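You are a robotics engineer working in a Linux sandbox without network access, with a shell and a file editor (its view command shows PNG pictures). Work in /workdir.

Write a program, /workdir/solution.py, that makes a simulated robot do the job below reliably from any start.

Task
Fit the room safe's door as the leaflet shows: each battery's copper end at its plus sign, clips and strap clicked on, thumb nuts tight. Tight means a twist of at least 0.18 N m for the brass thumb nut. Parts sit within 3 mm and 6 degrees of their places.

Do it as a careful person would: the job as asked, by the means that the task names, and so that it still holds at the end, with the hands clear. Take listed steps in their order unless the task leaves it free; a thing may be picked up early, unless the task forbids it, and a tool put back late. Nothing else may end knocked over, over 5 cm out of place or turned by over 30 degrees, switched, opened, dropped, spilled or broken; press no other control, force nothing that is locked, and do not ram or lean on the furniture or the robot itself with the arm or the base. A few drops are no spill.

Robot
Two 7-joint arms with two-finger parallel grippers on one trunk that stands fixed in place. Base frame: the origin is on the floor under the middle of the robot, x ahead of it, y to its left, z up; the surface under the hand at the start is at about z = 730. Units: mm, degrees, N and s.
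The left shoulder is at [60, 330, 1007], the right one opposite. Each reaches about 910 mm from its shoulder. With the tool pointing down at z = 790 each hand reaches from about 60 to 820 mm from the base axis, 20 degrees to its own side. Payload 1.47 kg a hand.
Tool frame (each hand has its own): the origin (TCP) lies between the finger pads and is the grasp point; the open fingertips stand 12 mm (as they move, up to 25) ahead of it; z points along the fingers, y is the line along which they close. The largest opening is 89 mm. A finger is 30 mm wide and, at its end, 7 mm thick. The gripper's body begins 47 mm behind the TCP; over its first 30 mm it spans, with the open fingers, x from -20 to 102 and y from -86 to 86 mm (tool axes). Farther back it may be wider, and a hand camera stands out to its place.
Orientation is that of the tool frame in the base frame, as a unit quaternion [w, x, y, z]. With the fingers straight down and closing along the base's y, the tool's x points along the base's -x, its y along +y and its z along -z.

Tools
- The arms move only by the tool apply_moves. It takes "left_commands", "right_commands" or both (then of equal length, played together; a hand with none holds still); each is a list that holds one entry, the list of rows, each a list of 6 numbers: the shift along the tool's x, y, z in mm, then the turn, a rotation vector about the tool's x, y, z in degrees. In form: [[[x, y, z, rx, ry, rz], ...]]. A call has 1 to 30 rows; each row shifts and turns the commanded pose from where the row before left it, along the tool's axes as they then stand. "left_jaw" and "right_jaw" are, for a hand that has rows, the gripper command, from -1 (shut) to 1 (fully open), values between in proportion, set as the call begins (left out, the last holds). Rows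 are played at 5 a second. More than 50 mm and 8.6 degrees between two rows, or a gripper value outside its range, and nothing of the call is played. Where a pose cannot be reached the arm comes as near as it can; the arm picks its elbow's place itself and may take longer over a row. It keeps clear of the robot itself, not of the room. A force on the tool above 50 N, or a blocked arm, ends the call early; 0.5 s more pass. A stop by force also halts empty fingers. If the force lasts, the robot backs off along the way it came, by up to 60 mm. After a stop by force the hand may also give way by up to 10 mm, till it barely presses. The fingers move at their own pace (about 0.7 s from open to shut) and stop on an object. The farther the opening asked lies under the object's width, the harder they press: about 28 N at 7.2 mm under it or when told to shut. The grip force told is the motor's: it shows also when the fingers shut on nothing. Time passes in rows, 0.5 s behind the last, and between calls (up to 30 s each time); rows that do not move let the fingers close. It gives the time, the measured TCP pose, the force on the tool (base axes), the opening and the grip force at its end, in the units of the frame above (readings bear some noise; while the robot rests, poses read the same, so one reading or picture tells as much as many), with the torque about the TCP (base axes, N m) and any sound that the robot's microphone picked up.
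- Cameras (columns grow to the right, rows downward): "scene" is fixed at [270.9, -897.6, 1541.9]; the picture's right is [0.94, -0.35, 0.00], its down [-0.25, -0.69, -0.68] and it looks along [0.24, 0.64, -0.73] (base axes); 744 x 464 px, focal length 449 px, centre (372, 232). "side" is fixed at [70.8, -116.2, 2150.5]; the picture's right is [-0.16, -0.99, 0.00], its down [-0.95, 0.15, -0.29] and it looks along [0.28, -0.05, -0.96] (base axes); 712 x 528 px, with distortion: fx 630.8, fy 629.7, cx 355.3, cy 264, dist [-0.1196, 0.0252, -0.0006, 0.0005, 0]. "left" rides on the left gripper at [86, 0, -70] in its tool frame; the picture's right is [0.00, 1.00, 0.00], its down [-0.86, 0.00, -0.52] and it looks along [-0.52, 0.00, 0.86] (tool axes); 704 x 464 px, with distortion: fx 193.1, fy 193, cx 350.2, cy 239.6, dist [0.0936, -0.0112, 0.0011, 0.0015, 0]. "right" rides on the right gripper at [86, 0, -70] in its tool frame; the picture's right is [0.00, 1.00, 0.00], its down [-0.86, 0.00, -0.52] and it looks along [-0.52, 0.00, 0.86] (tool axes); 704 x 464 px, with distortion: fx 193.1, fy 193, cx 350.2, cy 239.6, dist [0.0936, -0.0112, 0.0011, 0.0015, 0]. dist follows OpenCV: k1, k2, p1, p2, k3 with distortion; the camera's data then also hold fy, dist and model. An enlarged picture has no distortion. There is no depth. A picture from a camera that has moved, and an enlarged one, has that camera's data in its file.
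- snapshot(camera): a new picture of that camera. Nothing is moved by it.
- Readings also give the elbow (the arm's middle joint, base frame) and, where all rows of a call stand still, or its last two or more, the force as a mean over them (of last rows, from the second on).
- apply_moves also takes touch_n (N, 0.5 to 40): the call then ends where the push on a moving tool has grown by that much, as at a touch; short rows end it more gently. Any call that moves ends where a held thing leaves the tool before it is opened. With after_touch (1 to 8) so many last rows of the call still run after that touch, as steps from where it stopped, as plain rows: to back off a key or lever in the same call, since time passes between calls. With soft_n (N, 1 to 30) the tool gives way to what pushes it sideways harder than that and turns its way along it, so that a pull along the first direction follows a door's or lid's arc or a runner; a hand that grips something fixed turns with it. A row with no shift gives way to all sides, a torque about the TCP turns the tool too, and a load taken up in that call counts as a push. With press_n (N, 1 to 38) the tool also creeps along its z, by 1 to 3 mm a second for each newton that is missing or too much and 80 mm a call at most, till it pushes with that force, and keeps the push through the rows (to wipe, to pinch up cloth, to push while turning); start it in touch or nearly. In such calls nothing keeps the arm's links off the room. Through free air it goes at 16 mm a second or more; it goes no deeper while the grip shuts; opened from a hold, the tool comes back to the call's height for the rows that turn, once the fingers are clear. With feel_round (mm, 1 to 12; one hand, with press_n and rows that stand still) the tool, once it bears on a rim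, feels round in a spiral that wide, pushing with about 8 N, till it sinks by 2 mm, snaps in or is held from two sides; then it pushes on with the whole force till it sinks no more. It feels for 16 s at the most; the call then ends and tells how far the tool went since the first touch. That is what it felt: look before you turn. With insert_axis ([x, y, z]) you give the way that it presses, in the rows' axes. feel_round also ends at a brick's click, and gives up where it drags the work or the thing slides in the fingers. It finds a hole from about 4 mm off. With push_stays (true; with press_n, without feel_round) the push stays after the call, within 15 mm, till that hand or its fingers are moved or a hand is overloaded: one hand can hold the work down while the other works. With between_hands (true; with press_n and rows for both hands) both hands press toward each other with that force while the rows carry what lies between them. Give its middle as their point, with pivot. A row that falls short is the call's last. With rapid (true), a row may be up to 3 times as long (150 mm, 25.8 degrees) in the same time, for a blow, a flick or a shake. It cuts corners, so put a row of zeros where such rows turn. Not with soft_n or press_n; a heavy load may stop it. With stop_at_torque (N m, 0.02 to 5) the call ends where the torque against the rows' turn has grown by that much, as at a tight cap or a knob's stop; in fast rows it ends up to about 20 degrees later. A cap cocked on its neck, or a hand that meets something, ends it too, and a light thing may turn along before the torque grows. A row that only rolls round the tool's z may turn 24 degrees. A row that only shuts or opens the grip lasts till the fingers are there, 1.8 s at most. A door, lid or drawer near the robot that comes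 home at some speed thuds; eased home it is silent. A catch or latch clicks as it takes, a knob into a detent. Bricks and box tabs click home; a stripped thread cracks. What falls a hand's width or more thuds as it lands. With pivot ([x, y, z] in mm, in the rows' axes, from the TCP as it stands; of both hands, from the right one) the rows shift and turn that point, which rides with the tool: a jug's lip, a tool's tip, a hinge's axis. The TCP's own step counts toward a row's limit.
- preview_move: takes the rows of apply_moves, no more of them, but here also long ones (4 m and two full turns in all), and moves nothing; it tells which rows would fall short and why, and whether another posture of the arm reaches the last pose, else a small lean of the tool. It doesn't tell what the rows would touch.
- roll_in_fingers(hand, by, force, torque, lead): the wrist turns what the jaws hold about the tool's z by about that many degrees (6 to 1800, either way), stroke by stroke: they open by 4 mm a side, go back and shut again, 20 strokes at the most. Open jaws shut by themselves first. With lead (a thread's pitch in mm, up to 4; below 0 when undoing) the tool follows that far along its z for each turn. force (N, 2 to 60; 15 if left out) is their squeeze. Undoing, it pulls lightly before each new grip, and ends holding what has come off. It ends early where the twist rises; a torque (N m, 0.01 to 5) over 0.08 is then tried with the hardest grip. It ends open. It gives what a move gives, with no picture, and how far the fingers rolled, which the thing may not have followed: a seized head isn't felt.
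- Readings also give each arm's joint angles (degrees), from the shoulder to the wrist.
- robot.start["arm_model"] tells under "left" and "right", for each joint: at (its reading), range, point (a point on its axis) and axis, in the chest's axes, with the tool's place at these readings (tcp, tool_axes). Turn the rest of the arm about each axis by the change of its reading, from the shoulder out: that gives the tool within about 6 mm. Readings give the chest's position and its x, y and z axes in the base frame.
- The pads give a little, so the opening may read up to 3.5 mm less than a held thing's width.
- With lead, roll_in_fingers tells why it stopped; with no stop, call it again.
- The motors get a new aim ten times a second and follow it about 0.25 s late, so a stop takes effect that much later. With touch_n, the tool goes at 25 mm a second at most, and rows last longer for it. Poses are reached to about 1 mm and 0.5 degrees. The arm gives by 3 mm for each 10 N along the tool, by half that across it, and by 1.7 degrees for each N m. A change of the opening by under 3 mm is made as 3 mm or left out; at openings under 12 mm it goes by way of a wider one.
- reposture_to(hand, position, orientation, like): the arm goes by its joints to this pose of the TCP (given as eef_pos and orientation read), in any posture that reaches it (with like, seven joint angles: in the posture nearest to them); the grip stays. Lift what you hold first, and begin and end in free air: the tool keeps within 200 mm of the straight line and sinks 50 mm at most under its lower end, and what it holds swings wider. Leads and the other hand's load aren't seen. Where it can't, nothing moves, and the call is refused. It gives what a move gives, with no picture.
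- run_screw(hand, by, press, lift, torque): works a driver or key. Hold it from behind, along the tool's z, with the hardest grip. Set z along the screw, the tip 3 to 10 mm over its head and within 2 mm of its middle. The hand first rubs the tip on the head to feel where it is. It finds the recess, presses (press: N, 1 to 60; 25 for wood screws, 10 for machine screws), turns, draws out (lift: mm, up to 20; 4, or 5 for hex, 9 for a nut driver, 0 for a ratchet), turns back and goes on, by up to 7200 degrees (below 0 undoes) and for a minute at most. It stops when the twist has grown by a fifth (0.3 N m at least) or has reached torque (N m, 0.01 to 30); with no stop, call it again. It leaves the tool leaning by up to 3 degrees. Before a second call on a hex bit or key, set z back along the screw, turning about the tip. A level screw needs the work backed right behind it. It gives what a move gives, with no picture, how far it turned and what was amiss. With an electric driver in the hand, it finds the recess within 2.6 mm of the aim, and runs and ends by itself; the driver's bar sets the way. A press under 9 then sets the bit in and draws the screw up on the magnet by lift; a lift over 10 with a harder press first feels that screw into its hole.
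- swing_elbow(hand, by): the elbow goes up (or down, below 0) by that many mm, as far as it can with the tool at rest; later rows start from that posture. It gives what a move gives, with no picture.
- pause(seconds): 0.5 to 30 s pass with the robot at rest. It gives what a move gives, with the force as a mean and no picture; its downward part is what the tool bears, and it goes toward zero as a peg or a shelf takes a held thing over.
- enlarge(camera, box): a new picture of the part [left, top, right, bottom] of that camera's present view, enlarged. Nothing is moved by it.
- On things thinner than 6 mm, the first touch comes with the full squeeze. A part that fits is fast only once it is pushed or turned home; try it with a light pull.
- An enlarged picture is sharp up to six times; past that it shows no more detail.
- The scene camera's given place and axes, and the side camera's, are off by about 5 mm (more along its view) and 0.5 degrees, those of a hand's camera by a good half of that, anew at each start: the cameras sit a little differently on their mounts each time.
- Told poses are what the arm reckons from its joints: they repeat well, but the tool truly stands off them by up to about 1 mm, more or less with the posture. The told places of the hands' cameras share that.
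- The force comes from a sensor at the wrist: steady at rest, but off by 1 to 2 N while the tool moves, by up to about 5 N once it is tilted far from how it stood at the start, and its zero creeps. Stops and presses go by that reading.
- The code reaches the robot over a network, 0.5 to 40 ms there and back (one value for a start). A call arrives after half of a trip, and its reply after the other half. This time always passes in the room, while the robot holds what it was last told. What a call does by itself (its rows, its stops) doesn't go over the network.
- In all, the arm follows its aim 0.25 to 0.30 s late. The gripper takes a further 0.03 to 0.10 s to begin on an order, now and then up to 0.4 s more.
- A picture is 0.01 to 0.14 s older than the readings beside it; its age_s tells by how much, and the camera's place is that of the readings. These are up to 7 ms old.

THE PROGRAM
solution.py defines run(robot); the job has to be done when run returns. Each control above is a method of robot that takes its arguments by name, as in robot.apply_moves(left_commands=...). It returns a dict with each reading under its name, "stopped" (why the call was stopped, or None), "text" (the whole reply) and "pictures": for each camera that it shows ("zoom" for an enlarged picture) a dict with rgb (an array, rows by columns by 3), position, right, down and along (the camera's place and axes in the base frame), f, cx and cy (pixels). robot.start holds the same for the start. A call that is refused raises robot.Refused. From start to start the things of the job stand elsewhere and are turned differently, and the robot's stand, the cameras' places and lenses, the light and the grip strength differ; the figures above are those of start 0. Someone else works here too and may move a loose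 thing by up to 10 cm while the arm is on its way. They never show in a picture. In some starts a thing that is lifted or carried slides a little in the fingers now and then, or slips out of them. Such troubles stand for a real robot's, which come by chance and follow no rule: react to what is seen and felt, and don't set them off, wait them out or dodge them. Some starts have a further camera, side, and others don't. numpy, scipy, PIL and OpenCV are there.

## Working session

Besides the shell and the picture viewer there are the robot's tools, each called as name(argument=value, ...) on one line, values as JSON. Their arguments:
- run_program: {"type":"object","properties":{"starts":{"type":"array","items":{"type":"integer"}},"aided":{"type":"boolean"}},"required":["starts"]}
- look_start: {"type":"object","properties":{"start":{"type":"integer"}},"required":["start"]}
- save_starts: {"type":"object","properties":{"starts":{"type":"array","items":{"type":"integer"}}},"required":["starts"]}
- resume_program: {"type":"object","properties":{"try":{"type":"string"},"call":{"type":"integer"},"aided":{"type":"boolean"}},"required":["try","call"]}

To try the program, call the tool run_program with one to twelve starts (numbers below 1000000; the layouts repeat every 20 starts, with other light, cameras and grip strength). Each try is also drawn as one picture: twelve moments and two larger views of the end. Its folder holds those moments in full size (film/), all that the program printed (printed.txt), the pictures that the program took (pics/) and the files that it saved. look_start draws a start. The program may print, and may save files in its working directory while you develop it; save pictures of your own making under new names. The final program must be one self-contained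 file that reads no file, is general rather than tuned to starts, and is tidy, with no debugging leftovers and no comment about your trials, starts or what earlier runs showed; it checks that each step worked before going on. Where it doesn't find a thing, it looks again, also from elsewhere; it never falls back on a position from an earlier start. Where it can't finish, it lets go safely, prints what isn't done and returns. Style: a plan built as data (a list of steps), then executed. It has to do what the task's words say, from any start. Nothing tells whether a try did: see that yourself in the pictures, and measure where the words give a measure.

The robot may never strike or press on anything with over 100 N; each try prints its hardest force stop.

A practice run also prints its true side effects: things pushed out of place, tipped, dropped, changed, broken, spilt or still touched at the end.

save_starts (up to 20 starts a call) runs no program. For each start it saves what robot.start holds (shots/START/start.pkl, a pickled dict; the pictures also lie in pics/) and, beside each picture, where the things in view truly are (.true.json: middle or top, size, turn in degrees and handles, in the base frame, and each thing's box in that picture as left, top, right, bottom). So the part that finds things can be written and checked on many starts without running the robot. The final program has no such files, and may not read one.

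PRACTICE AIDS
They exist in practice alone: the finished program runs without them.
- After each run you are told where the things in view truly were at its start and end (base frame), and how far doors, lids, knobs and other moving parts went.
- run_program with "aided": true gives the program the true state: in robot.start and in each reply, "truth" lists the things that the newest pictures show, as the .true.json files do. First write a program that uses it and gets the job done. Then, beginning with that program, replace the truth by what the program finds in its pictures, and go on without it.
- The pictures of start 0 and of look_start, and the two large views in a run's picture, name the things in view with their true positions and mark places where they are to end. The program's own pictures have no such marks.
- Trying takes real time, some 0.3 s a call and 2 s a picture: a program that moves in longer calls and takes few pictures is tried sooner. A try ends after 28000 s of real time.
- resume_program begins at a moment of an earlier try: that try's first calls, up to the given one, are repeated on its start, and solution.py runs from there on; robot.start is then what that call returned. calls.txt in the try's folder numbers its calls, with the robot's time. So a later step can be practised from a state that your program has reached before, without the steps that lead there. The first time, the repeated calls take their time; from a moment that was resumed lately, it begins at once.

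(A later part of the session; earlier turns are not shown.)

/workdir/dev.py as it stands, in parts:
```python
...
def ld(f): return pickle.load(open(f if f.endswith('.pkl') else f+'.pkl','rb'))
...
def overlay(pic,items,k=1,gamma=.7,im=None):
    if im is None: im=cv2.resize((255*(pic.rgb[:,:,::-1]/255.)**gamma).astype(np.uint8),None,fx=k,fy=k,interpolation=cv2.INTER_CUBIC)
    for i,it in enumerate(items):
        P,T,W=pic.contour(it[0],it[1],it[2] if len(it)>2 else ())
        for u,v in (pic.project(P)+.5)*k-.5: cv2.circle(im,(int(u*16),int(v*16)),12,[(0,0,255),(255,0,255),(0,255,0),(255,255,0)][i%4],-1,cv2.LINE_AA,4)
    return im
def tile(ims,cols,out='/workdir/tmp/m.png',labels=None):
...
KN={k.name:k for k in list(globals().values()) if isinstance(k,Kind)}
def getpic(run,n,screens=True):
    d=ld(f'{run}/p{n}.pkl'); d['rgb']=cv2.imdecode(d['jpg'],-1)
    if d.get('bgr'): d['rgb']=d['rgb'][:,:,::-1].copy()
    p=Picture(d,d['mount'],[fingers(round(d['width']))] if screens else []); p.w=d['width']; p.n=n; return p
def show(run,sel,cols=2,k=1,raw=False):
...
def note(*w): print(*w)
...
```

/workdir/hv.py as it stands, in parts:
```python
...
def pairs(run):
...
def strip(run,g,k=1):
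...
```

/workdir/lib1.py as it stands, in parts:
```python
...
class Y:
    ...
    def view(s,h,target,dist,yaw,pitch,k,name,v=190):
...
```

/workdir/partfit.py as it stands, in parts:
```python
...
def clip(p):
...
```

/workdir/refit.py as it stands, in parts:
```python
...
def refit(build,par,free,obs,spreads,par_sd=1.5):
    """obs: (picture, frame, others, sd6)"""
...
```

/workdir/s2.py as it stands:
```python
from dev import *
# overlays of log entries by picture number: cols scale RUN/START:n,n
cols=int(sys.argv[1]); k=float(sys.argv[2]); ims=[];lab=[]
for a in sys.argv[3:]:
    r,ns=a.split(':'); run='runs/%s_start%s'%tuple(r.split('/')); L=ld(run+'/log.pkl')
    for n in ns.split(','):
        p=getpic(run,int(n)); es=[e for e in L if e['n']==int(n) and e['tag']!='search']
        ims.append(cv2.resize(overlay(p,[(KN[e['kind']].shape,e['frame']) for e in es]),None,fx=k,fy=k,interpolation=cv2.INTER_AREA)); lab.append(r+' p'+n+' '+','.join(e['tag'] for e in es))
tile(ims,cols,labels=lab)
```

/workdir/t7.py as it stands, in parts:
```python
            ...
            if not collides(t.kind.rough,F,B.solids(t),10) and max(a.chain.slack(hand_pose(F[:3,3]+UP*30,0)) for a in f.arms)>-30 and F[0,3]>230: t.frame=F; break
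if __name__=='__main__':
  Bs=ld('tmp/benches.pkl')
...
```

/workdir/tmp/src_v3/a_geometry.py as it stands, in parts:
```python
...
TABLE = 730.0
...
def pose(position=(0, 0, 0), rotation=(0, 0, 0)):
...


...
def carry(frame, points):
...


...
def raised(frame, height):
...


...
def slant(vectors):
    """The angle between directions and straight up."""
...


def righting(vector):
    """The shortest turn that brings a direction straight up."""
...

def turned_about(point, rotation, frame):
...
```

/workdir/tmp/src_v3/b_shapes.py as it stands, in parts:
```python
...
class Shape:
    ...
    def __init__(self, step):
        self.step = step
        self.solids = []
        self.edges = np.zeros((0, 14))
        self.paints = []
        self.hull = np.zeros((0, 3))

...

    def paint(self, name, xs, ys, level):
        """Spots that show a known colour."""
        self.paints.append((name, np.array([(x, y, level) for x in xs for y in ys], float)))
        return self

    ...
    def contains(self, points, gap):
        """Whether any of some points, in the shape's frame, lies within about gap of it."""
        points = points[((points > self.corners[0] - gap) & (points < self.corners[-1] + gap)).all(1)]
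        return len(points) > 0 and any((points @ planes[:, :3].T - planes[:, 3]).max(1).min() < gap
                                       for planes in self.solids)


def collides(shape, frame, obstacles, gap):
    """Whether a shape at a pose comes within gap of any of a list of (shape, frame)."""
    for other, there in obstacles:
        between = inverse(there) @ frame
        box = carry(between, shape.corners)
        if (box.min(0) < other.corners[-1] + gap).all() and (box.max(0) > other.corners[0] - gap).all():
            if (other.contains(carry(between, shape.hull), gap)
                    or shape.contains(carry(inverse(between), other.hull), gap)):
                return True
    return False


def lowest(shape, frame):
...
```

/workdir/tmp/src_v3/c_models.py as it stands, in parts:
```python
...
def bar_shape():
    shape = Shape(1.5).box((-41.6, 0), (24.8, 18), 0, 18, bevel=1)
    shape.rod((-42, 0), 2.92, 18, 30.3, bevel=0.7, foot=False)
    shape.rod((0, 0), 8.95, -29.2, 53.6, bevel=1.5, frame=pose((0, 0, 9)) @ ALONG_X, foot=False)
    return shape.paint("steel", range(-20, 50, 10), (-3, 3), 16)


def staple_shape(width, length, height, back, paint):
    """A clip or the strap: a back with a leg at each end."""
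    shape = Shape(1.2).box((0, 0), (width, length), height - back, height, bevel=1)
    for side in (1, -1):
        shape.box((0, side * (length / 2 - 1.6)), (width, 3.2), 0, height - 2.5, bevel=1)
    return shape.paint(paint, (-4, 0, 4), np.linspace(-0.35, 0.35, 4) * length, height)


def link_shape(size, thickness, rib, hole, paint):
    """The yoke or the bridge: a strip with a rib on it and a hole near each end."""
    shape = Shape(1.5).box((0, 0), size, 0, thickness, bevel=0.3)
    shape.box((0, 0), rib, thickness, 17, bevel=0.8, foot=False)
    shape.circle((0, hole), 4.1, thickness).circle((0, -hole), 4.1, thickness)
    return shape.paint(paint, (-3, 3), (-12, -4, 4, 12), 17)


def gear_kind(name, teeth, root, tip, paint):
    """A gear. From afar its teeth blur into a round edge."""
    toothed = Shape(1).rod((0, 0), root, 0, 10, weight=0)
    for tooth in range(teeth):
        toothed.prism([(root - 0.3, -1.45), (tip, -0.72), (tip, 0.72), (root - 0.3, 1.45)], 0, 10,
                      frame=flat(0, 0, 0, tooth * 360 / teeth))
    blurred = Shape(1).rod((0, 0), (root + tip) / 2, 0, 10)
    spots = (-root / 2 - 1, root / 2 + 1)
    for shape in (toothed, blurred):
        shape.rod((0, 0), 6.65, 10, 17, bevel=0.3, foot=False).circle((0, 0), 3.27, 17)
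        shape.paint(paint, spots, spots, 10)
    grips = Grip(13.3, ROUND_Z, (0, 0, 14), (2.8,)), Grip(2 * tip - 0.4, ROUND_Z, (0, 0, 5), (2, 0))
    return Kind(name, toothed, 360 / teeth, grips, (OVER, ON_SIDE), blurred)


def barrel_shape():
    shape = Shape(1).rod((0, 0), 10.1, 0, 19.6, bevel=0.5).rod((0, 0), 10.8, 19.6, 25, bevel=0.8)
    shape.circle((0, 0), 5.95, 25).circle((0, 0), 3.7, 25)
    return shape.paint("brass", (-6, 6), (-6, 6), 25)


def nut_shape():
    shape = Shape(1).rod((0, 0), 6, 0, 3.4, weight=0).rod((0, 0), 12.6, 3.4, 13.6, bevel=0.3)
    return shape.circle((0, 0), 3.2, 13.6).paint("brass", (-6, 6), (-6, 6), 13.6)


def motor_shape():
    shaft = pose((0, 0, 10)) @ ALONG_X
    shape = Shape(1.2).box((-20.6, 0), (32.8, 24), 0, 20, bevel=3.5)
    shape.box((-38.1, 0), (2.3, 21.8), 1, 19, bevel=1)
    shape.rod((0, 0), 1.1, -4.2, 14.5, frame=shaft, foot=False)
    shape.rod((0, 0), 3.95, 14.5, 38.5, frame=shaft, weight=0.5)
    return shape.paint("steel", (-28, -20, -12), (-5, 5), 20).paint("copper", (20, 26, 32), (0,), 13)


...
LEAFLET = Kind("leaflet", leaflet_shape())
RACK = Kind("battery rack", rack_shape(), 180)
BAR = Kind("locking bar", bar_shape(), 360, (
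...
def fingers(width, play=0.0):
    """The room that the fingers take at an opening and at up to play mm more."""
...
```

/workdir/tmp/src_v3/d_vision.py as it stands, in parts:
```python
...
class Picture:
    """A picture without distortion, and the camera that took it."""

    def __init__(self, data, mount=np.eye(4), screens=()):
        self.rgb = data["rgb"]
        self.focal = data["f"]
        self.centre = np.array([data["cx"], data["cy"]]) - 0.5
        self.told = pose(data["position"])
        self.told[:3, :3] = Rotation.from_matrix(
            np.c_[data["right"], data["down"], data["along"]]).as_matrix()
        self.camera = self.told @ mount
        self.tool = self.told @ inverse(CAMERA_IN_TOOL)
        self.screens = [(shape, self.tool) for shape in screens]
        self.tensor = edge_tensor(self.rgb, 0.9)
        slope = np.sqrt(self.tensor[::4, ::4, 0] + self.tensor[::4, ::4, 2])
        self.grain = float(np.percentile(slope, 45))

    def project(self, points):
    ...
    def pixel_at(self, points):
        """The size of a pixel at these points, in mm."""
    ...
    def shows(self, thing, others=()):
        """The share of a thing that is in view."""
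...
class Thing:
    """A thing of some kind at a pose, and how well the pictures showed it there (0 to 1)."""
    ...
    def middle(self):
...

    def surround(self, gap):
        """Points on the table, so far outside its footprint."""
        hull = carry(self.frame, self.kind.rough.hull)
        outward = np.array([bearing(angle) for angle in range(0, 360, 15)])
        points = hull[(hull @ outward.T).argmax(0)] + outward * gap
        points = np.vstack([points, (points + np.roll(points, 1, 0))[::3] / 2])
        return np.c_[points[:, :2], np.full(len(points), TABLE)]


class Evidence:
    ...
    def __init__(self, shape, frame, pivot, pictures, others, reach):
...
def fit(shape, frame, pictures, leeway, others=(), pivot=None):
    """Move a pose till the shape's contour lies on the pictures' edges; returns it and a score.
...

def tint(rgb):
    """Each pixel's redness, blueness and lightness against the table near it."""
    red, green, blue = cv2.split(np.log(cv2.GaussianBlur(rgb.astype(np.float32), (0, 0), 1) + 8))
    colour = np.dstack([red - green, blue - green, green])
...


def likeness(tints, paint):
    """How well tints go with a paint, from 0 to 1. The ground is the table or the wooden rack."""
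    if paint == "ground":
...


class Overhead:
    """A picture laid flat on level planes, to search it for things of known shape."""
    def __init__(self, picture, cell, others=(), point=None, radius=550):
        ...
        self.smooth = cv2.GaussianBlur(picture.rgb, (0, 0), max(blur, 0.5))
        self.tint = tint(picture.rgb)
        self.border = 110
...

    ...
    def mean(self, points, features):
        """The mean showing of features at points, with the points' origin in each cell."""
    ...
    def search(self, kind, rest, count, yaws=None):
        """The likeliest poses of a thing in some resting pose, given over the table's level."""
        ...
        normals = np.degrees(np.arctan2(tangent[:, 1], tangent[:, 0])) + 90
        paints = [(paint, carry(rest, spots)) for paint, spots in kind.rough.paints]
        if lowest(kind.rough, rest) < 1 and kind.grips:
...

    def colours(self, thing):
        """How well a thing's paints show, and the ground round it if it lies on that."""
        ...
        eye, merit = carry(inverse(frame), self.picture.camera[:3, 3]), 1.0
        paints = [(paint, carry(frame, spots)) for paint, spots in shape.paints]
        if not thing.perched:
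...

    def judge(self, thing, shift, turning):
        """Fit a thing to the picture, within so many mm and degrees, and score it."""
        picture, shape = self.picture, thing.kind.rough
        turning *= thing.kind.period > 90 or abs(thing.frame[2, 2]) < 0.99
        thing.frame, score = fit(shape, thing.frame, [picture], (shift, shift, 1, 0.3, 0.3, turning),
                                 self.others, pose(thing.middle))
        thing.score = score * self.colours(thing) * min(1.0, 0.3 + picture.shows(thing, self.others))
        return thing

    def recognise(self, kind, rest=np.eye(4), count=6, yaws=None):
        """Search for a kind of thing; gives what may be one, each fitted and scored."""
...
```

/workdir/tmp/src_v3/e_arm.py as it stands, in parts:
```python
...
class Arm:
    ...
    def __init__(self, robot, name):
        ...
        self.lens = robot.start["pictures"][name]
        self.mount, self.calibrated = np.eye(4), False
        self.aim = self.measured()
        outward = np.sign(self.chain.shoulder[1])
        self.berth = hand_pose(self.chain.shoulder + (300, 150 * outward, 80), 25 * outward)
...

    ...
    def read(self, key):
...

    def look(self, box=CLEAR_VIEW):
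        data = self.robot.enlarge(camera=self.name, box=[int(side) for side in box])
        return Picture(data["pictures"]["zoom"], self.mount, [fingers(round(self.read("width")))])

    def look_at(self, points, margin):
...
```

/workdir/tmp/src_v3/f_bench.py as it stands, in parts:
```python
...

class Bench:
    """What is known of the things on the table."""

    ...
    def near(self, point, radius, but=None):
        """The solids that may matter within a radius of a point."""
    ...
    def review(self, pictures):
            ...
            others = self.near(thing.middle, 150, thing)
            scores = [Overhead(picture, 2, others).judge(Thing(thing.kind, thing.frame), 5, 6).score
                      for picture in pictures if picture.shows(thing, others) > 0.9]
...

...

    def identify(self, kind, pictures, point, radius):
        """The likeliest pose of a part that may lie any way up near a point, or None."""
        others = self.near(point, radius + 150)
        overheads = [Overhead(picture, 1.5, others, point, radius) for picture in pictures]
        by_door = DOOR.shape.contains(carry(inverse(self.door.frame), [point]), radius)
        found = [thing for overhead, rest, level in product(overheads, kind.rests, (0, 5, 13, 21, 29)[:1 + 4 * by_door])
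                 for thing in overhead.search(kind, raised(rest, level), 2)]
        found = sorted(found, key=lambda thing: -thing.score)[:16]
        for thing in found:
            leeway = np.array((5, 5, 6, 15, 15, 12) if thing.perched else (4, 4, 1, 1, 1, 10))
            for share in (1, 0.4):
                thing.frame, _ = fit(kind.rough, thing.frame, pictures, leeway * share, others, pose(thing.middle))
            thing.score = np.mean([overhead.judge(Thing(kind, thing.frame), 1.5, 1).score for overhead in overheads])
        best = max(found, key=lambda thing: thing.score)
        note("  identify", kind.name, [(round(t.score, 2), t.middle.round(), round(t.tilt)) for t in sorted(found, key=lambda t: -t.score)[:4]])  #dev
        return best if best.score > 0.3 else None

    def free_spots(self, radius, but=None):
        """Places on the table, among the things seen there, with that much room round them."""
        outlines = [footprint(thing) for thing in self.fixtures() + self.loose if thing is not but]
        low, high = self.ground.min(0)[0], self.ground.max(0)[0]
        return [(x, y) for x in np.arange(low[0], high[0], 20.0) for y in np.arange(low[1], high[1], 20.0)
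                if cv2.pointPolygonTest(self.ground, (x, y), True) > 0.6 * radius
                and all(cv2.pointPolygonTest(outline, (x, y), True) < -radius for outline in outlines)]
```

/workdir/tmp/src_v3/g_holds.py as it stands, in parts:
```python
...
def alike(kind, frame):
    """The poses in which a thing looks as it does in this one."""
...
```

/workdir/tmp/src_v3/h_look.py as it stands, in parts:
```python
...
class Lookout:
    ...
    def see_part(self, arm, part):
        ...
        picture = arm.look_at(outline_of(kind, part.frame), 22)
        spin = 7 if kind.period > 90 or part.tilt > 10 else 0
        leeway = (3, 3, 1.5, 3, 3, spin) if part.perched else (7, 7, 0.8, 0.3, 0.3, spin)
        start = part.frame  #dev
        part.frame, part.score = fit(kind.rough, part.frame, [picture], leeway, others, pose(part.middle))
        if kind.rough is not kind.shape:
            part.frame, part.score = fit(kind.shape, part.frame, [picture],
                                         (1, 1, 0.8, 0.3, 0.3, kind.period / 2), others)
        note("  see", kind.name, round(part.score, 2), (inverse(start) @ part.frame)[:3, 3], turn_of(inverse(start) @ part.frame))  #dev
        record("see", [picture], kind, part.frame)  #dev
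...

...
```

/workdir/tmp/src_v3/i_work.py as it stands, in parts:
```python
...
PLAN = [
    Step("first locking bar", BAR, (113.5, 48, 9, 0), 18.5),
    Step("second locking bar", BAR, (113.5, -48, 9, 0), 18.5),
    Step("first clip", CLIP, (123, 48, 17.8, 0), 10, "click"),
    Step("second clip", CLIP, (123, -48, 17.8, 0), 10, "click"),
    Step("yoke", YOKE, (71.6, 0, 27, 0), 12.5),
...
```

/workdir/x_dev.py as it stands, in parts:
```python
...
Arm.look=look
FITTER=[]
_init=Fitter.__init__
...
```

```bash
cd /workdir
python - <<'E'
p='/workdir/src/d_vision.py'; s=open(p).read()
old=s[s.index('def tint(rgb):'):s.index('def likeness(')]
new='''def log_colours(rgb):
    """Each pixel's redness, blueness and lightness; and the same for patches of 8 by 8."""
    red, green, blue = cv2.split(np.log(cv2.GaussianBlur(rgb.astype(np.float32), (0, 0), 1) + 8))
    colour = np.dstack([red - green, blue - green, green])
    return colour, cv2.resize(colour, None, fx=1 / 8, fy=1 / 8, interpolation=cv2.INTER_AREA)


def table_colour(rgb):
    """The table's colour in a wide view, where it is the yellowest of the large surfaces."""
    _, small = log_colours(rgb)
    low, high = np.percentile(small[..., 1], (8, 22))
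    return np.median(small[(small[..., 1] >= low) & (small[..., 1] <= high)], axis=0)


def tint(picture):
    """Each pixel's colour against that of the table near it."""
    (colour, small), table = log_colours(picture.rgb), picture.table
    for blur, lightness in ((30, 0.8), (4, 0.45)):
        weight = np.exp(-(((small - table) / (0.05, 0.04, lightness)) ** 2).sum(2))
        table = table + (cv2.GaussianBlur((small - table) * weight[..., None], (0, 0), blur)
                         / (cv2.GaussianBlur(weight, (0, 0), blur)[..., None] + 0.02))
    return colour - cv2.resize(table, colour.shape[1::-1]).astype(np.float32)


'''
s=s.replace(old,new)
s=s.replace("self.tint = tint(picture.rgb)","self.tint = tint(picture)")
s=s.replace('''    def __init__(self, data, mount=np.eye(4), screens=()):
        self.rgb = data["rgb"]
''','''    def __init__(self, data, mount, screens, table):
        self.rgb = data["rgb"]
        self.table = table  # The table's colour as this camera sees it.
''')
open(p,'w').write(s)
p='/workdir/src/e_arm.py'; s=open(p).read()
s=s.replace('''        data = self.robot.enlarge(camera=self.name, box=[int(side) for side in box])
        return Picture(data["pictures"]["zoom"], self.mount, [fingers(round(self.read("width")))])
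''','''        data = self.robot.enlarge(camera=self.name, box=[int(side) for side in box])["pictures"]["zoom"]
        if box is self.CLEAR_VIEW or not self.tables:
            self.tables.append(table_colour(data["rgb"]))
        picture = Picture(data, self.mount, [fingers(round(self.read("width")))], np.median(self.tables, axis=0))
        keep(picture, data, self)  #dev
        return picture
''')
s=s.replace('''        self.mount, self.calibrated = np.eye(4), False
''','''        self.mount, self.calibrated = np.eye(4), False
        self.tables = []  # The table's colour in each wide view.
''')
open(p,'w').write(s)
p='/workdir/x_dev.py'; s=open(p).read()
old=s[s.index('def look('):s.index('FITTER=[]')]
s=s.replace(old,'''def keep(p,data,self):
    NPIC[0]+=1; p.n=NPIC[0]; p.w=self.read('width')
    d={k:v for k,v in data.items() if k!='rgb'}; d.update(mount=self.mount,width=p.w,hand=self.name,aim=self.aim,table=p.table,jpg=cv2.imencode('.png',data['rgb'])[1]); pickle.dump(d,open(f'p{p.n}.pkl','wb'))
    print('  [p%d]'%p.n,end='')
''')
open(p,'w').write(s)
p='/workdir/dev.py'; s=open(p).read()
s=s.replace("p=Picture(d,d['mount'],[fingers(round(d['width']))] if screens else []);","p=Picture(d,d['mount'],[fingers(round(d['width']))] if screens else [],d['table'] if 'table' in d else tables(run,d['hand']));")
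s=s.replace("def getpic(","""@cache
def tables(run,hand):
    T=[]
    for n in range(1,11):
        d=ld(f'{run}/p{n}.pkl')
        if d['hand']==hand and d['width']>80: T.append(table_colour(cv2.imdecode(d['jpg'],-1)))
    return np.median(T,axis=0)
def getpic(""")
open(p,'w').write(s)
E
cat > s4.py <<'E'
from dev import *
import time
STEPS={s.name:s for s in PLAN}
def bench_of(e):
    B=Bench(Counter(s.kind for s in PLAN))
    for n,f in e['things']:
        t=Thing(KN[n],f.copy())
        if n=='door': B.door=t
        elif n=='leaflet': B.leaflet=t
        elif n=='battery rack': B.rack=t
        else: B.loose.append(t)
    for n,f in e['fitted']: B.fitted[STEPS[n]]=Thing(STEPS[n].kind,f.copy())
    return B
def entry(a):
    r,n=a.split(':'); run='runs/%s_start%s'%tuple(r.split('/'))
    e=[e for e in ld(run+'/log.pkl') if e['tag']=='search' and e['n']==int(n)][0]
    return run,e,bench_of(e),[getpic(run,n) for n in e['ns']]
def crop(p,t,S=230):
    im=overlay(p,[(t.kind.shape,t.frame)]) if t.score>0 else overlay(p,[]); c=p.project(t.middle); h=int(max(40,(t.kind.size+8)/p.pixel_at(t.middle)))
    im=cv2.copyMakeBorder(im,600,600,600,600,0); x,y=np.clip(c,0,704).astype(int)+600
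    return cv2.resize(im[y-h:y+h,x-h:x+h],(S,S),interpolation=cv2.INTER_AREA)
NEAR='016/3:16,27,58,64,71,77,84,110,121,185,211,279,336,371,390,401,425,439 016/6:29,45,58,67,78,149,214,225,241 016/1:16,47,73,107 016/2:21,53,79,90 017/1:91 017/5:50'
WIDE='016/3:14,25,56,62,69,75,82,108,119,183,209,277,334,369,388,399,423,437 016/6:27,43,56,65,76,147,212,223,239 016/1:14,45,71,105 016/2:19,51,77,88 017/1:89'
def expand(s): return [a.split(':')[0]+':'+n for a in s.split() for n in a.split(':')[1].split(',')]
if __name__=='__main__':
    L=expand({'near':NEAR,'wide':WIDE}.get(sys.argv[1],' '.join(sys.argv[1:])))
    from multiprocessing import Pool
    def one(a):
        import io,contextlib
        run,e,B,P=entry(a); kind=KN[e['kind']]; t0=time.process_time(); out=io.StringIO()
        with contextlib.redirect_stdout(out): t=B.identify(kind,P,e['frame'][:3,3],e['radius'])
        t=t or Thing(kind,e['frame'])
        return a,'%s %.0fs %s'%(a,time.process_time()-t0,out.getvalue().strip().replace('array','').replace('identify','')),[crop(p,t,175) for p in P[:2]],'%s %.2f t%d'%(a[1:],t.score,t.tilt),t.frame
    ims=[];lab=[];res={}
    with Pool(2) as pool:
        for a,txt,im,l,f in pool.imap(one,L): print(txt[:170],flush=True); ims.append(np.hstack(im)); lab.append(l); res[a]=f
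    tile(ims,4,labels=lab); pickle.dump(res,open('tmp/s4.pkl','wb'))
E
time OMP_NUM_THREADS=1 python s4.py near
```

```text
016/3:16 2s  locking bar [(np.float64(0.59), ([ 453., -741.,  746.]), 0), (np.float64(0.59), ([ 453., -741.,  746.]), 0), (np.float64(0.54), ([ 447., -743.,  740.]), 90),
016/3:27 4s  locking bar [(np.float64(0.55), ([ 363., -421.,  746.]), 83), (np.float64(0.54), ([ 363., -421.,  746.]), 82), (np.float64(0.47), ([ 363., -421.,  746.]), 82
016/3:58 3s  clip [(np.float64(0.75), ([ 397., -516.,  739.]), 180), (np.float64(0.75), ([ 397., -516.,  739.]), 180), (np.float64(0.74), ([ 397., -516.,  738.]), 0), (np
016/3:64 3s  clip [(np.float64(0.71), ([ 397., -515.,  738.]), 180), (np.float64(0.71), ([ 397., -515.,  738.]), 180), (np.float64(0.66), ([ 397., -518.,  738.]), 0), (np
016/3:71 3s  clip [(np.float32(0.31), ([ 390., -528.,  737.]), 180), (np.float32(0.31), ([ 390., -528.,  737.]), 180), (np.float32(0.3), ([ 389., -529.,  738.]), 90), (np
016/3:77 3s  clip [(np.float64(0.39), ([ 390., -539.,  738.]), 90), (np.float32(0.34), ([ 390., -529.,  738.]), 180), (np.float32(0.33), ([ 390., -528.,  738.]), 180), (n
016/3:84 3s  clip [(np.float64(0.75), ([ 386., -566.,  738.]), 0), (np.float64(0.73), ([ 386., -566.,  738.]), 0), (np.float64(0.72), ([ 385., -565.,  738.]), 0), (np.flo
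016/3:110 4s  yoke [(np.float64(0.81), ([ 442., -351.,  761.]), 9), (np.float64(0.81), ([ 442., -351.,  761.]), 9), (np.float64(0.81), ([ 442., -351.,  761.]), 9), (np.fl
016/3:121 3s  key barrel [(np.float64(0.28), ([ 519., -205.,  769.]), 4), (np.float64(0.27), ([ 519., -204.,  770.]), 1), (np.float64(0.17), ([ 518., -205.,  773.]), 168)
016/3:185 4s  motor [(np.float64(0.52), ([ 445., -247.,  749.]), 1), (np.float64(0.52), ([ 445., -247.,  749.]), 2), (np.float64(0.37), ([ 445., -247.,  748.]), 90), (np.
016/3:211 3s  small gear [(np.float64(0.4), ([ 440., -269.,  746.]), 7), (np.float64(0.4), ([ 440., -269.,  746.]), 9), (np.float64(0.39), ([ 440., -269.,  746.]), 7), (n
016/3:279 3s  large gear [(np.float32(0.19), ([ 386., -224.,  746.]), 7), (np.float64(0.19), ([ 386., -225.,  745.]), 5), (np.float32(0.18), ([ 384., -224.,  752.]), 8), 
016/3:336 5s  circuit board [(np.float64(0.73), ([ 393., -192.,  763.]), 19), (np.float64(0.61), ([ 393., -191.,  764.]), 20), (np.float64(0.45), ([ 393., -192.,  764.]),
016/3:371 1s  battery [(np.float64(0.78), ([492., -45., 737.]), 0), (np.float64(0.78), ([492., -45., 737.]), 0), (np.float64(0.78), ([491., -46., 737.]), 0), (np.float64(
016/3:390 3s  battery [(np.float64(0.78), ([ 439., -126.,  756.]), 0), (np.float64(0.77), ([ 439., -126.,  756.]), 1), (np.float64(0.77), ([ 439., -126.,  756.]), 1), (np
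016/3:401 3s  battery [(np.float64(0.73), ([ 410., -152.,  750.]), 11), (np.float64(0.73), ([ 410., -152.,  750.]), 11), (np.float64(0.69), ([ 410., -153.,  752.]), 8), (
016/3:425 3s  thumb nut [(np.float64(0.73), ([ 523., -374.,  744.]), 4), (np.float64(0.72), ([ 523., -374.,  744.]), 3), (np.float64(0.7), ([ 523., -374.,  744.]), 3), (n
016/3:439 2s  thumb nut [(np.float64(0.71), ([ 529., -446.,  737.]), 0), (np.float64(0.7), ([ 529., -446.,  737.]), 0), (np.float64(0.7), ([ 529., -446.,  737.]), 0), (np
016/6:29 3s  clip [(np.float64(0.78), ([ 434., -303.,  755.]), 13), (np.float64(0.77), ([ 434., -303.,  755.]), 13), (np.float64(0.76), ([ 435., -303.,  756.]), 13), (np.
016/6:45 3s  yoke [(np.float64(0.86), ([ 326., -367.,  739.]), 0), (np.float64(0.86), ([ 326., -367.,  739.]), 0), (np.float64(0.86), ([ 326., -367.,  739.]), 0), (np.flo
016/6:58 3s  key barrel [(np.float64(0.8), ([ 465., -113.,  750.]), 4), (np.float64(0.79), ([ 465., -113.,  750.]), 3), (np.float64(0.79), ([ 465., -113.,  750.]), 2), (n
016/6:67 4s  motor [(np.float64(0.56), ([ 424., -124.,  755.]), 12), (np.float64(0.52), ([ 424., -125.,  753.]), 8), (np.float64(0.46), ([ 424., -122.,  750.]), 8), (np.f
016/6:78 3s  small gear [(np.float64(0.41), ([ 354., -124.,  745.]), 8), (np.float64(0.4), ([ 353., -124.,  745.]), 6), (np.float64(0.4), ([ 354., -125.,  745.]), 6), (np
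016/6:149 6s  circuit board [(np.float64(0.47), ([324., -74., 746.]), 1), (np.float64(0.45), ([326., -74., 743.]), 1), (np.float64(0.44), ([324., -73., 746.]), 1), (np.fl
016/6:214 3s  battery [(np.float64(0.81), ([397., -39., 751.]), 13), (np.float64(0.8), ([397., -39., 752.]), 13), (np.float64(0.79), ([397., -40., 751.]), 14), (np.float6
016/6:225 1s  battery [(np.float64(0.81), ([539.,  -2., 738.]), 0), (np.float64(0.81), ([539.,  -2., 738.]), 0), (np.float64(0.81), ([539.,  -2., 738.]), 0), (np.float64(
016/6:241 5s  strap [(np.float64(0.8), ([392., -33., 750.]), 9), (np.float64(0.77), ([392., -32., 751.]), 11), (np.float64(0.67), ([395., -32., 751.]), 11), (np.float64(0
016/1:16 2s  locking bar [(np.float32(0.38), ([ 420., -300.,  739.]), 90), (np.float32(0.37), ([ 423., -312.,  739.]), 90), (np.float64(0.35), ([ 432., -298.,  745.]), 0)
016/1:47 3s  clip [(np.float64(0.67), ([ 289., -294.,  738.]), 180), (np.float64(0.67), ([ 289., -294.,  738.]), 180), (np.float64(0.62), ([ 290., -293.,  738.]), 180), (
016/1:73 3s  clip [(np.float64(0.73), ([ 315., -169.,  744.]), 4), (np.float64(0.73), ([ 315., -169.,  744.]), 4), (np.float64(0.73), ([ 315., -169.,  744.]), 4), (np.flo
016/1:107 3s  yoke [(np.float64(0.3), ([ 414., -308.,  739.]), 106), (np.float64(0.27), ([ 411., -308.,  739.]), 106), (np.float64(0.27), ([ 409., -300.,  739.]), 0), (np
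016/2:21 4s  locking bar [(np.float64(0.39), ([ 497., -343.,  761.]), 84), (np.float64(0.31), ([ 497., -340.,  756.]), 3), (np.float64(0.29), ([ 502., -335.,  774.]), 2),
016/2:53 3s  clip [(np.float64(0.51), ([ 456., -391.,  739.]), 89), (np.float64(0.51), ([ 456., -391.,  739.]), 89), (np.float64(0.48), ([ 454., -394.,  745.]), 87), (np.
016/2:79 4s  yoke [(np.float64(0.8), ([ 473., -317.,  761.]), 10), (np.float64(0.8), ([ 473., -317.,  761.]), 10), (np.float64(0.8), ([ 474., -317.,  761.]), 10), (np.flo
016/2:90 4s  key barrel [(np.float64(0.22), ([ 568., -101.,  753.]), 82), (np.float64(0.21), ([ 566., -111.,  755.]), 87), (np.float64(0.21), ([ 571., -103.,  754.]), 86)
017/1:91 2s  strap [(np.float64(0.68), ([496., 105., 737.]), 180), (np.float64(0.47), ([497., 107., 737.]), 0), (np.float64(0.45), ([498., 107., 736.]), 0), (np.float64(0
017/5:50 1s  small gear [(np.float64(0.34), ([736.,   2., 738.]), 0), (np.float64(0.34), ([736.,   2., 738.]), 0), (np.float64(0.34), ([736.,   2., 738.]), 0), (np.float6
real	1m1.526s
user	1m56.656s
sys	0m0.535s
```

View /workdir/tmp/m.png

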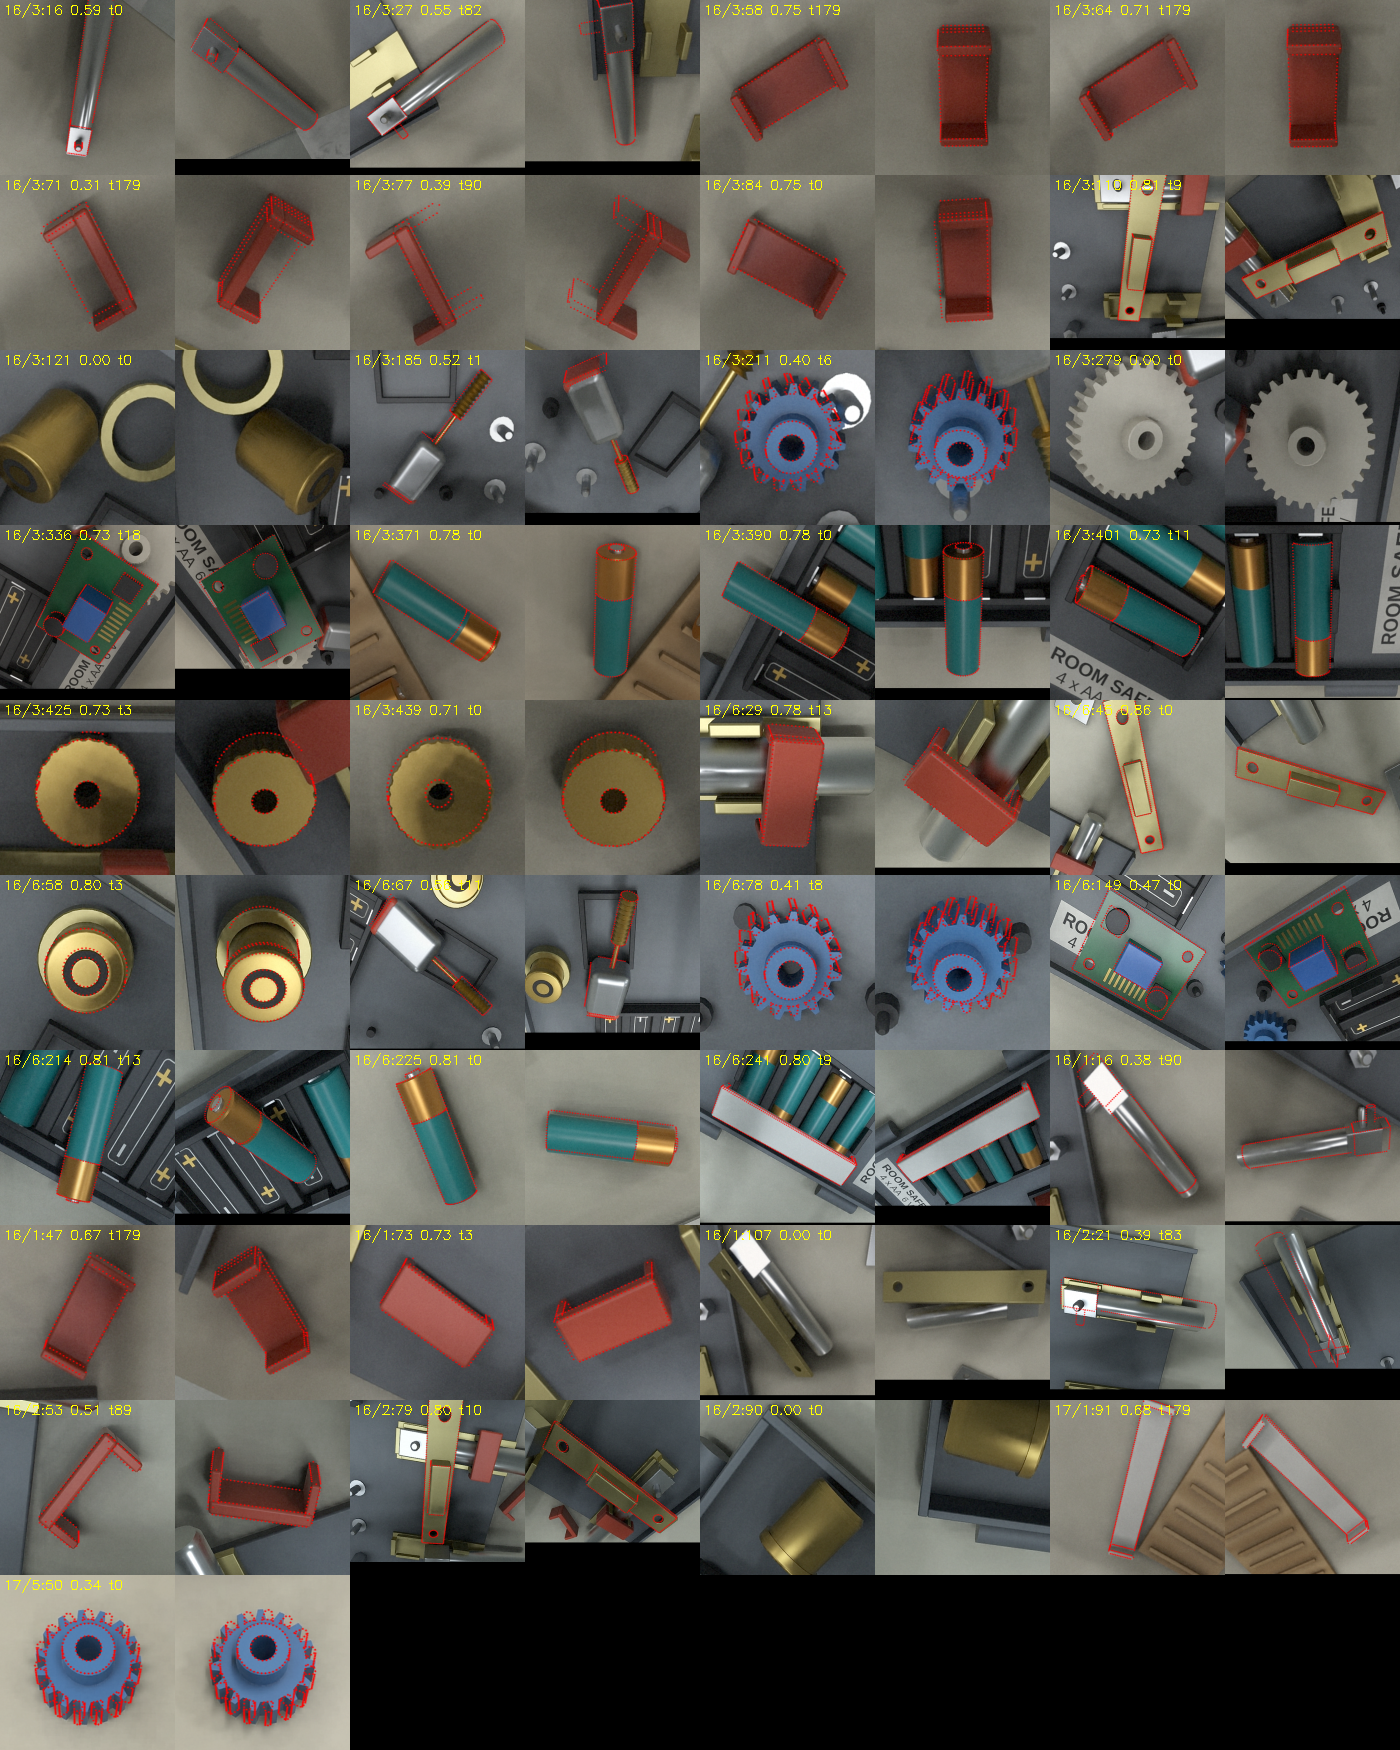

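```bash
cd /workdir && python - <<'E'
def sub(p,*pairs):
    p='/workdir/src/'+p; s=open(p).read()
    for a,b in zip(pairs[::2],pairs[1::2]):
        assert s.count(a)==1,(p,a,s.count(a))
        s=s.replace(a,b)
    open(p,'w').write(s)
open('/workdir/ed.py','w').write('''def sub(p,*pairs):
    p='/workdir/src/'+p; s=open(p).read()
    for a,b in zip(pairs[::2],pairs[1::2]):
        assert s.count(a)==1,(p,a,s.count(a))
        s=s.replace(a,b)
    open(p,'w').write(s)
def between(p,start,end,new):
    p='/workdir/src/'+p; s=open(p).read(); i=s.index(start); j=s.index(end,i) if end else len(s)
    open(p,'w').write(s[:i]+new+s[j:])
''')
from ed import between
sub('b_shapes.py','''    def paint(self, name, xs, ys, level):
        """Spots that show a known colour."""
        self.paints.append((name, np.array([(x, y, level) for x in xs for y in ys], float)))
''','''    def paint(self, name, xs, ys, *levels):
        """Spots on or just under the surface that show a known colour."""
        spots = np.array(list(product(xs, ys, levels)), float)
        self.paints[name] = np.vstack([self.paints.get(name, spots[:0]), spots])
''','self.paints = []','self.paints = {}')
sub('c_models.py',
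'shape.paint("steel", range(-20, 50, 10), (-3, 3), 16)','shape.paint("steel", range(-20, 50, 15), (-3.5, 3.5), 5.5, 12.5)',
'''    return shape.paint(paint, (-4, 0, 4), np.linspace(-0.35, 0.35, 4) * length, height)''',
'''    return shape.paint(paint, (-4, 0, 4), np.linspace(-0.35, 0.35, 4) * length, height - back / 2)''',
'''    return shape.paint(paint, (-3, 3), (-12, -4, 4, 12), 17)''',
'''    return shape.paint(paint, (-3, 3), (-12, -4, 4, 12), 13).paint(paint, (0,), (-35, 35), 2)''',
'shape.paint(paint, spots, spots, 10)','shape.paint(paint, spots, spots, 2.5, 7.5)',
'return shape.paint("brass", (-6, 6), (-6, 6), 25)','return shape.paint("brass", (-5.5, 5.5), (-5.5, 5.5), 4, 22)',
'.paint("brass", (-6, 6), (-6, 6), 13.6)','.paint("brass", (-6, 6), (-6, 6), 6.5, 10.5)',
'shape.paint("steel", (-28, -20, -12), (-5, 5), 20).paint("copper", (20, 26, 32), (0,), 13)','shape.paint("steel", (-28, -20, -12), (-7, 7), 15).paint("copper", (20, 26, 32), (0,), 10)',
)
sub('d_vision.py','for paint, spots in kind.rough.paints]','for paint, spots in kind.rough.paints.items()]',
'for paint, spots in shape.paints]','for paint, spots in shape.paints.items()]')
between('d_vision.py','    def judge(self','    def recognise','''    def judge(self, thing, shift, turning):
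        """A copy of a thing, fitted to the picture within so many mm and degrees, and scored."""
        picture, thing = self.picture, Thing(thing.kind, thing.frame)
        thing.refit([picture], (shift, shift, 1, 0.3, 0.3, turning), self.others)
        thing.score *= self.colours(thing) * min(1.0, 0.3 + picture.shows(thing, self.others))
        return thing

''')
sub('d_vision.py','''    def surround(self, gap):''','''    def refit(self, pictures, leeway, others):
        """Fit it to pictures, within a leeway along and about the base's axes."""
        kind, leeway = self.kind, np.array(leeway, float)
        leeway[5] *= kind.period > 90 or abs(self.frame[2, 2]) < 0.99
        self.frame, self.score = fit(kind.rough, self.frame, pictures, leeway, others, pose(self.middle))
        if kind.rough is not kind.shape and pictures[0].pixel_at(self.middle) < 0.45:
            leeway = (1, 1, min(leeway[2], 1.5), *leeway[3:5] / 2, kind.period / 2)
            self.frame, self.score = fit(kind.shape, self.frame, pictures, leeway, others)

    def surround(self, gap):''')
sub('h_look.py','''        spin = 7 if kind.period > 90 or part.tilt > 10 else 0
        leeway = (3, 3, 1.5, 3, 3, spin) if part.perched else (7, 7, 0.8, 0.3, 0.3, spin)
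        start = part.frame  #dev
        part.frame, part.score = fit(kind.rough, part.frame, [picture], leeway, others, pose(part.middle))
        if kind.rough is not kind.shape:
            part.frame, part.score = fit(kind.shape, part.frame, [picture],
                                         (1, 1, 0.8, 0.3, 0.3, kind.period / 2), others)
''','''        start = part.frame  #dev
        part.refit([picture], (3, 3, 1.5, 3, 3, 7) if part.perched else (7, 7, 0.8, 0.3, 0.3, 7), others)
''')
sub('f_bench.py','judge(Thing(thing.kind, thing.frame), 5, 6)','judge(thing, 5, 6)')
between('f_bench.py','    def identify(','    def free_spots','''    def identify(self, kind, pictures, point, radius):
        """The likeliest pose of a part that may lie any way up near a point, or None."""
        others = self.near(point, radius + 150)
        overheads = [Overhead(picture, 1.5, others, point, radius + 15) for picture in pictures]

        def weigh(frame, leeway=(6, 6, 6, 16, 16, 12)):
            thing = Thing(kind, frame)
            for share in (1, 0.3):
                thing.refit(pictures, np.array(leeway) * share, others)
            thing.frame = laid_flat(thing)
            thing.score = np.mean([overhead.judge(thing, 1.5, 1).score for overhead in overheads])
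            thing.score *= 1.0 if supported(thing, others) else 0.6
            return thing

        levels = (0, 6, 14, 22, 30) if self.near(point, radius + kind.size) else (0,)
        seeds = [thing for overhead, rest, level in product(overheads, kind.rests, levels)
                 for thing in overhead.search(kind, raised(rest, level), 2)]
        found = []
        for seed in distinct(seeds, 14):
            found += [weigh(seed.frame)]
            if not seed.perched:
                found += [weigh(seed.frame, (5, 5, 1, 1, 1, 12))]
        found += [weigh(frame) for thing in distinct(found, 2) for frame in look_alikes(thing)]
        for _ in range(2):
            found += [weigh(thing.frame, (3, 3, 3, 25, 25, 25)) for thing in distinct(found, 3)]
        best = distinct(found, 1)[0]
        note("  identify", kind.name, [(round(float(t.score), 2), t.middle.round(), round(t.tilt)) for t in distinct(found, 3)])  #dev
        return best if best.score > 0.3 else None

''')
sub('f_bench.py','''class Bench:''','''def differs(first, second, gap):
    """Whether two poses of a kind of thing fill different room, by more than a gap."""
    return not first.kind.rough.covers(carry(inverse(first.frame) @ second.frame, second.kind.rough.hull), gap)


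def distinct(things, count):
    """So many of the best of some guesses at one thing, no two of them alike."""
    chosen = []
    for thing in sorted(things, key=lambda thing: -thing.score):
        if len(chosen) < count and all(differs(thing, other, 3) for other in chosen):
            chosen.append(thing)
    return chosen


def look_alikes(thing):
    """Poses, turned from a thing's by right angles, for which it may be mistaken."""
    kind = thing.kind
    core, extent = kind.rough.hull.mean(0), np.ptp(kind.rough.hull, axis=0)
    turned = [Thing(kind, thing.frame @ turned_about(core, rotation.as_rotvec(degrees=True), np.eye(4)))
              for rotation in Rotation.create_group("O")
              if np.abs(np.abs(rotation.apply(extent)) - extent).max() < 14]
    return [guess.frame for guess in distinct(turned, 12)]


def laid_flat(thing):
    """A thing's pose, made exact if it all but lies on the table in one of its resting poses."""
    if not thing.perched:
        for rest in thing.kind.rests:
            up = thing.frame[:3, :3] @ rest[2, :3]
            if slant(up) < 4:
                return turned_about(thing.middle, righting(up), thing.frame)
    return thing.frame


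def supported(thing, others):
    """Whether a thing lies on the table or on others, and in neither."""
    shape, frame = thing.solid
    low = lowest(shape, frame) - TABLE
    return low > -3 and not collides(shape, frame, others, -3) and (low < 3 or collides(shape, frame, others, 3))


class Bench:''')
sub('b_shapes.py','''def collides(''','''    def covers(self, points, gap):
        """Whether all of some points, in the shape's frame, lie within about gap of it."""
        depths = [(points @ planes[:, :3].T - planes[:, 3]).max(1) for planes in self.solids]
        return np.min(depths, axis=0).max() < gap


def collides(''','''                                       for planes in self.solids)


''','''                                       for planes in self.solids)

''')
E
sed -i 's/(0,0,255),(255,0,255),(0,255,0)/(0,255,0),(255,0,255),(0,0,255)/' dev.py
time OMP_NUM_THREADS=1 python s4.py near | cut -c1-150
```

```text
016/3:16 4s  locking bar [(0.6, ([ 453., -740.,  747.]), 0), (0.54, ([ 447., -742.,  741.]), 90), (0.54, ([ 459., -738.,  741.]), 90)]
016/3:27 5s  locking bar [(0.62, ([ 370., -420.,  751.]), 10), (0.62, ([ 368., -419.,  739.]), 170), (0.57, ([ 375., -419.,  744.]), 98)]
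016/3:58 4s  clip [(0.75, ([ 397., -516.,  738.]), 180), (0.74, ([ 397., -516.,  738.]), 0), (0.57, ([ 397., -516.,  739.]), 90)]
016/3:64 4s  clip [(0.71, ([ 397., -515.,  739.]), 180), (0.62, ([ 397., -515.,  738.]), 0), (0.54, ([ 397., -515.,  739.]), 88)]
016/3:71 5s  clip [(0.67, ([ 389., -529.,  737.]), 90), (0.4, ([ 390., -539.,  737.]), 90), (0.33, ([ 390., -528.,  737.]), 0)]
016/3:77 5s  clip [(0.67, ([ 389., -529.,  738.]), 90), (0.43, ([ 390., -539.,  736.]), 90), (0.33, ([ 390., -529.,  738.]), 180)]
016/3:84 5s  clip [(0.78, ([ 385., -565.,  740.]), 8), (0.75, ([ 386., -565.,  738.]), 0), (0.71, ([ 385., -564.,  739.]), 180)]
016/3:110 5s  yoke [(0.81, ([ 442., -351.,  761.]), 9), (0.77, ([ 444., -349.,  748.]), 171), (0.72, ([ 444., -349.,  750.]), 171)]
016/3:121 4s  key barrel [(0.27, ([ 499., -187.,  753.]), 69), (0.26, ([ 505., -189.,  754.]), 171), (0.24, ([ 501., -192.,  756.]), 85)]
016/3:185 4s  motor [(0.56, ([ 445., -247.,  748.]), 90), (0.31, ([ 445., -247.,  749.]), 1), (0.28, ([ 445., -246.,  751.]), 89)]
016/3:211 11s  small gear [(0.36, ([ 440., -271.,  742.]), 176), (0.31, ([ 439., -269.,  746.]), 4), (0.3, ([ 439., -271.,  746.]), 11)]
016/3:279 13s  large gear [(0.39, ([ 385., -224.,  753.]), 24), (0.24, ([ 385., -225.,  752.]), 15), (0.21, ([ 384., -222.,  746.]), 166)]
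016/3:336 6s  circuit board [(0.74, ([ 393., -192.,  763.]), 19), (0.6, ([ 393., -192.,  763.]), 19), (0.5, ([ 394., -191.,  765.]), 15)]
016/3:371 4s  battery [(0.78, ([492., -45., 737.]), 0), (0.3, ([505., -38., 739.]), 0), (0.25, ([506., -38., 743.]), 9)]
016/3:390 4s  battery [(0.78, ([ 439., -126.,  756.]), 2), (0.33, ([ 440., -129.,  761.]), 3), (0.22, ([ 437., -129.,  745.]), 5)]
016/3:401 3s  battery [(0.73, ([ 410., -152.,  750.]), 12), (0.7, ([ 410., -152.,  754.]), 11), (0.64, ([ 410., -153.,  752.]), 6)]
016/3:425 3s  thumb nut [(0.72, ([ 523., -374.,  744.]), 3), (0.66, ([ 523., -374.,  747.]), 176), (0.36, ([ 524., -373.,  754.]), 170)]
016/3:439 3s  thumb nut [(0.73, ([ 529., -447.,  739.]), 0), (0.42, ([ 529., -447.,  742.]), 180), (0.35, ([ 530., -445.,  737.]), 180)]
016/6:29 4s  clip [(0.79, ([ 434., -303.,  755.]), 14), (0.46, ([ 436., -304.,  763.]), 5), (0.42, ([ 435., -304.,  763.]), 169)]
016/6:45 6s  yoke [(0.84, ([ 326., -367.,  740.]), 0), (0.5, ([ 326., -368.,  727.]), 175), (0.45, ([ 328., -367.,  742.]), 96)]
016/6:58 4s  key barrel [(0.59, ([ 464., -113.,  755.]), 169), (0.48, ([ 465., -113.,  750.]), 3), (0.39, ([ 466., -110.,  751.]), 9)]
016/6:67 4s  motor [(0.44, ([ 424., -125.,  752.]), 85), (0.41, ([ 424., -124.,  754.]), 12), (0.38, ([ 424., -125.,  753.]), 8)]
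016/6:78 13s  small gear [(0.37, ([ 353., -124.,  745.]), 7), (0.3, ([ 353., -125.,  739.]), 180), (0.25, ([ 351., -123.,  750.]), 2)]
016/6:149 7s  circuit board [(0.61, ([324., -74., 746.]), 1), (0.49, ([325., -73., 748.]), 4), (0.48, ([324., -74., 746.]), 1)]
016/6:214 4s  battery [(0.83, ([397., -39., 752.]), 15), (0.57, ([398., -40., 753.]), 6), (0.3, ([426., -42., 761.]), 4)]
016/6:225 4s  battery [(0.81, ([539.,  -2., 738.]), 0), (0.21, ([534.,   3., 751.]), 0), (0.16, ([542.,  -2., 764.]), 1)]
016/6:241 6s  strap [(0.8, ([392., -33., 750.]), 10), (0.77, ([392., -32., 751.]), 11), (0.6, ([390., -32., 760.]), 170)]
016/1:16 6s  locking bar [(0.56, ([ 415., -303.,  740.]), 90), (0.52, ([ 423., -312.,  740.]), 90), (0.5, ([ 419., -307.,  746.]), 0)]
016/1:47 4s  clip [(0.67, ([ 290., -294.,  739.]), 180), (0.54, ([ 291., -293.,  736.]), 0), (0.52, ([ 289., -295.,  737.]), 7)]
016/1:73 4s  clip [(0.73, ([ 315., -169.,  744.]), 4), (0.5, ([ 315., -169.,  744.]), 107), (0.44, ([ 316., -169.,  742.]), 94)]
016/1:107 5s  yoke [(0.6, ([ 411., -290.,  746.]), 139), (0.5, ([ 411., -290.,  744.]), 148), (0.36, ([ 411., -291.,  749.]), 109)]
016/2:21 6s  locking bar [(0.2, ([ 503., -337.,  773.]), 13), (0.2, ([ 501., -345.,  762.]), 173), (0.2, ([ 496., -335.,  768.]), 78)]
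016/2:53 4s  clip [(0.85, ([ 456., -391.,  739.]), 89), (0.52, ([ 462., -384.,  739.]), 90), (0.42, ([ 456., -391.,  739.]), 0)]
016/2:79 5s  yoke [(0.81, ([ 473., -317.,  761.]), 10), (0.57, ([ 481., -317.,  762.]), 10), (0.54, ([ 453., -316.,  748.]), 166)]
016/2:90 4s  key barrel [(0.41, ([ 558., -117.,  746.]), 85), (0.35, ([ 563., -119.,  746.]), 98), (0.23, ([ 563., -117.,  748.]), 166)]
017/1:91 3s  strap [(0.68, ([496., 106., 738.]), 180), (0.66, ([497., 104., 739.]), 168), (0.41, ([496., 106., 730.]), 12)]
017/5:50 9s  small gear [(0.69, ([736.,   2., 738.]), 0), (0.4, ([736.,   2., 731.]), 180), (0.25, ([736.,   2., 734.]), 174)]
real	1m41.948s
user	3m15.499s
sys	0m0.187s
```

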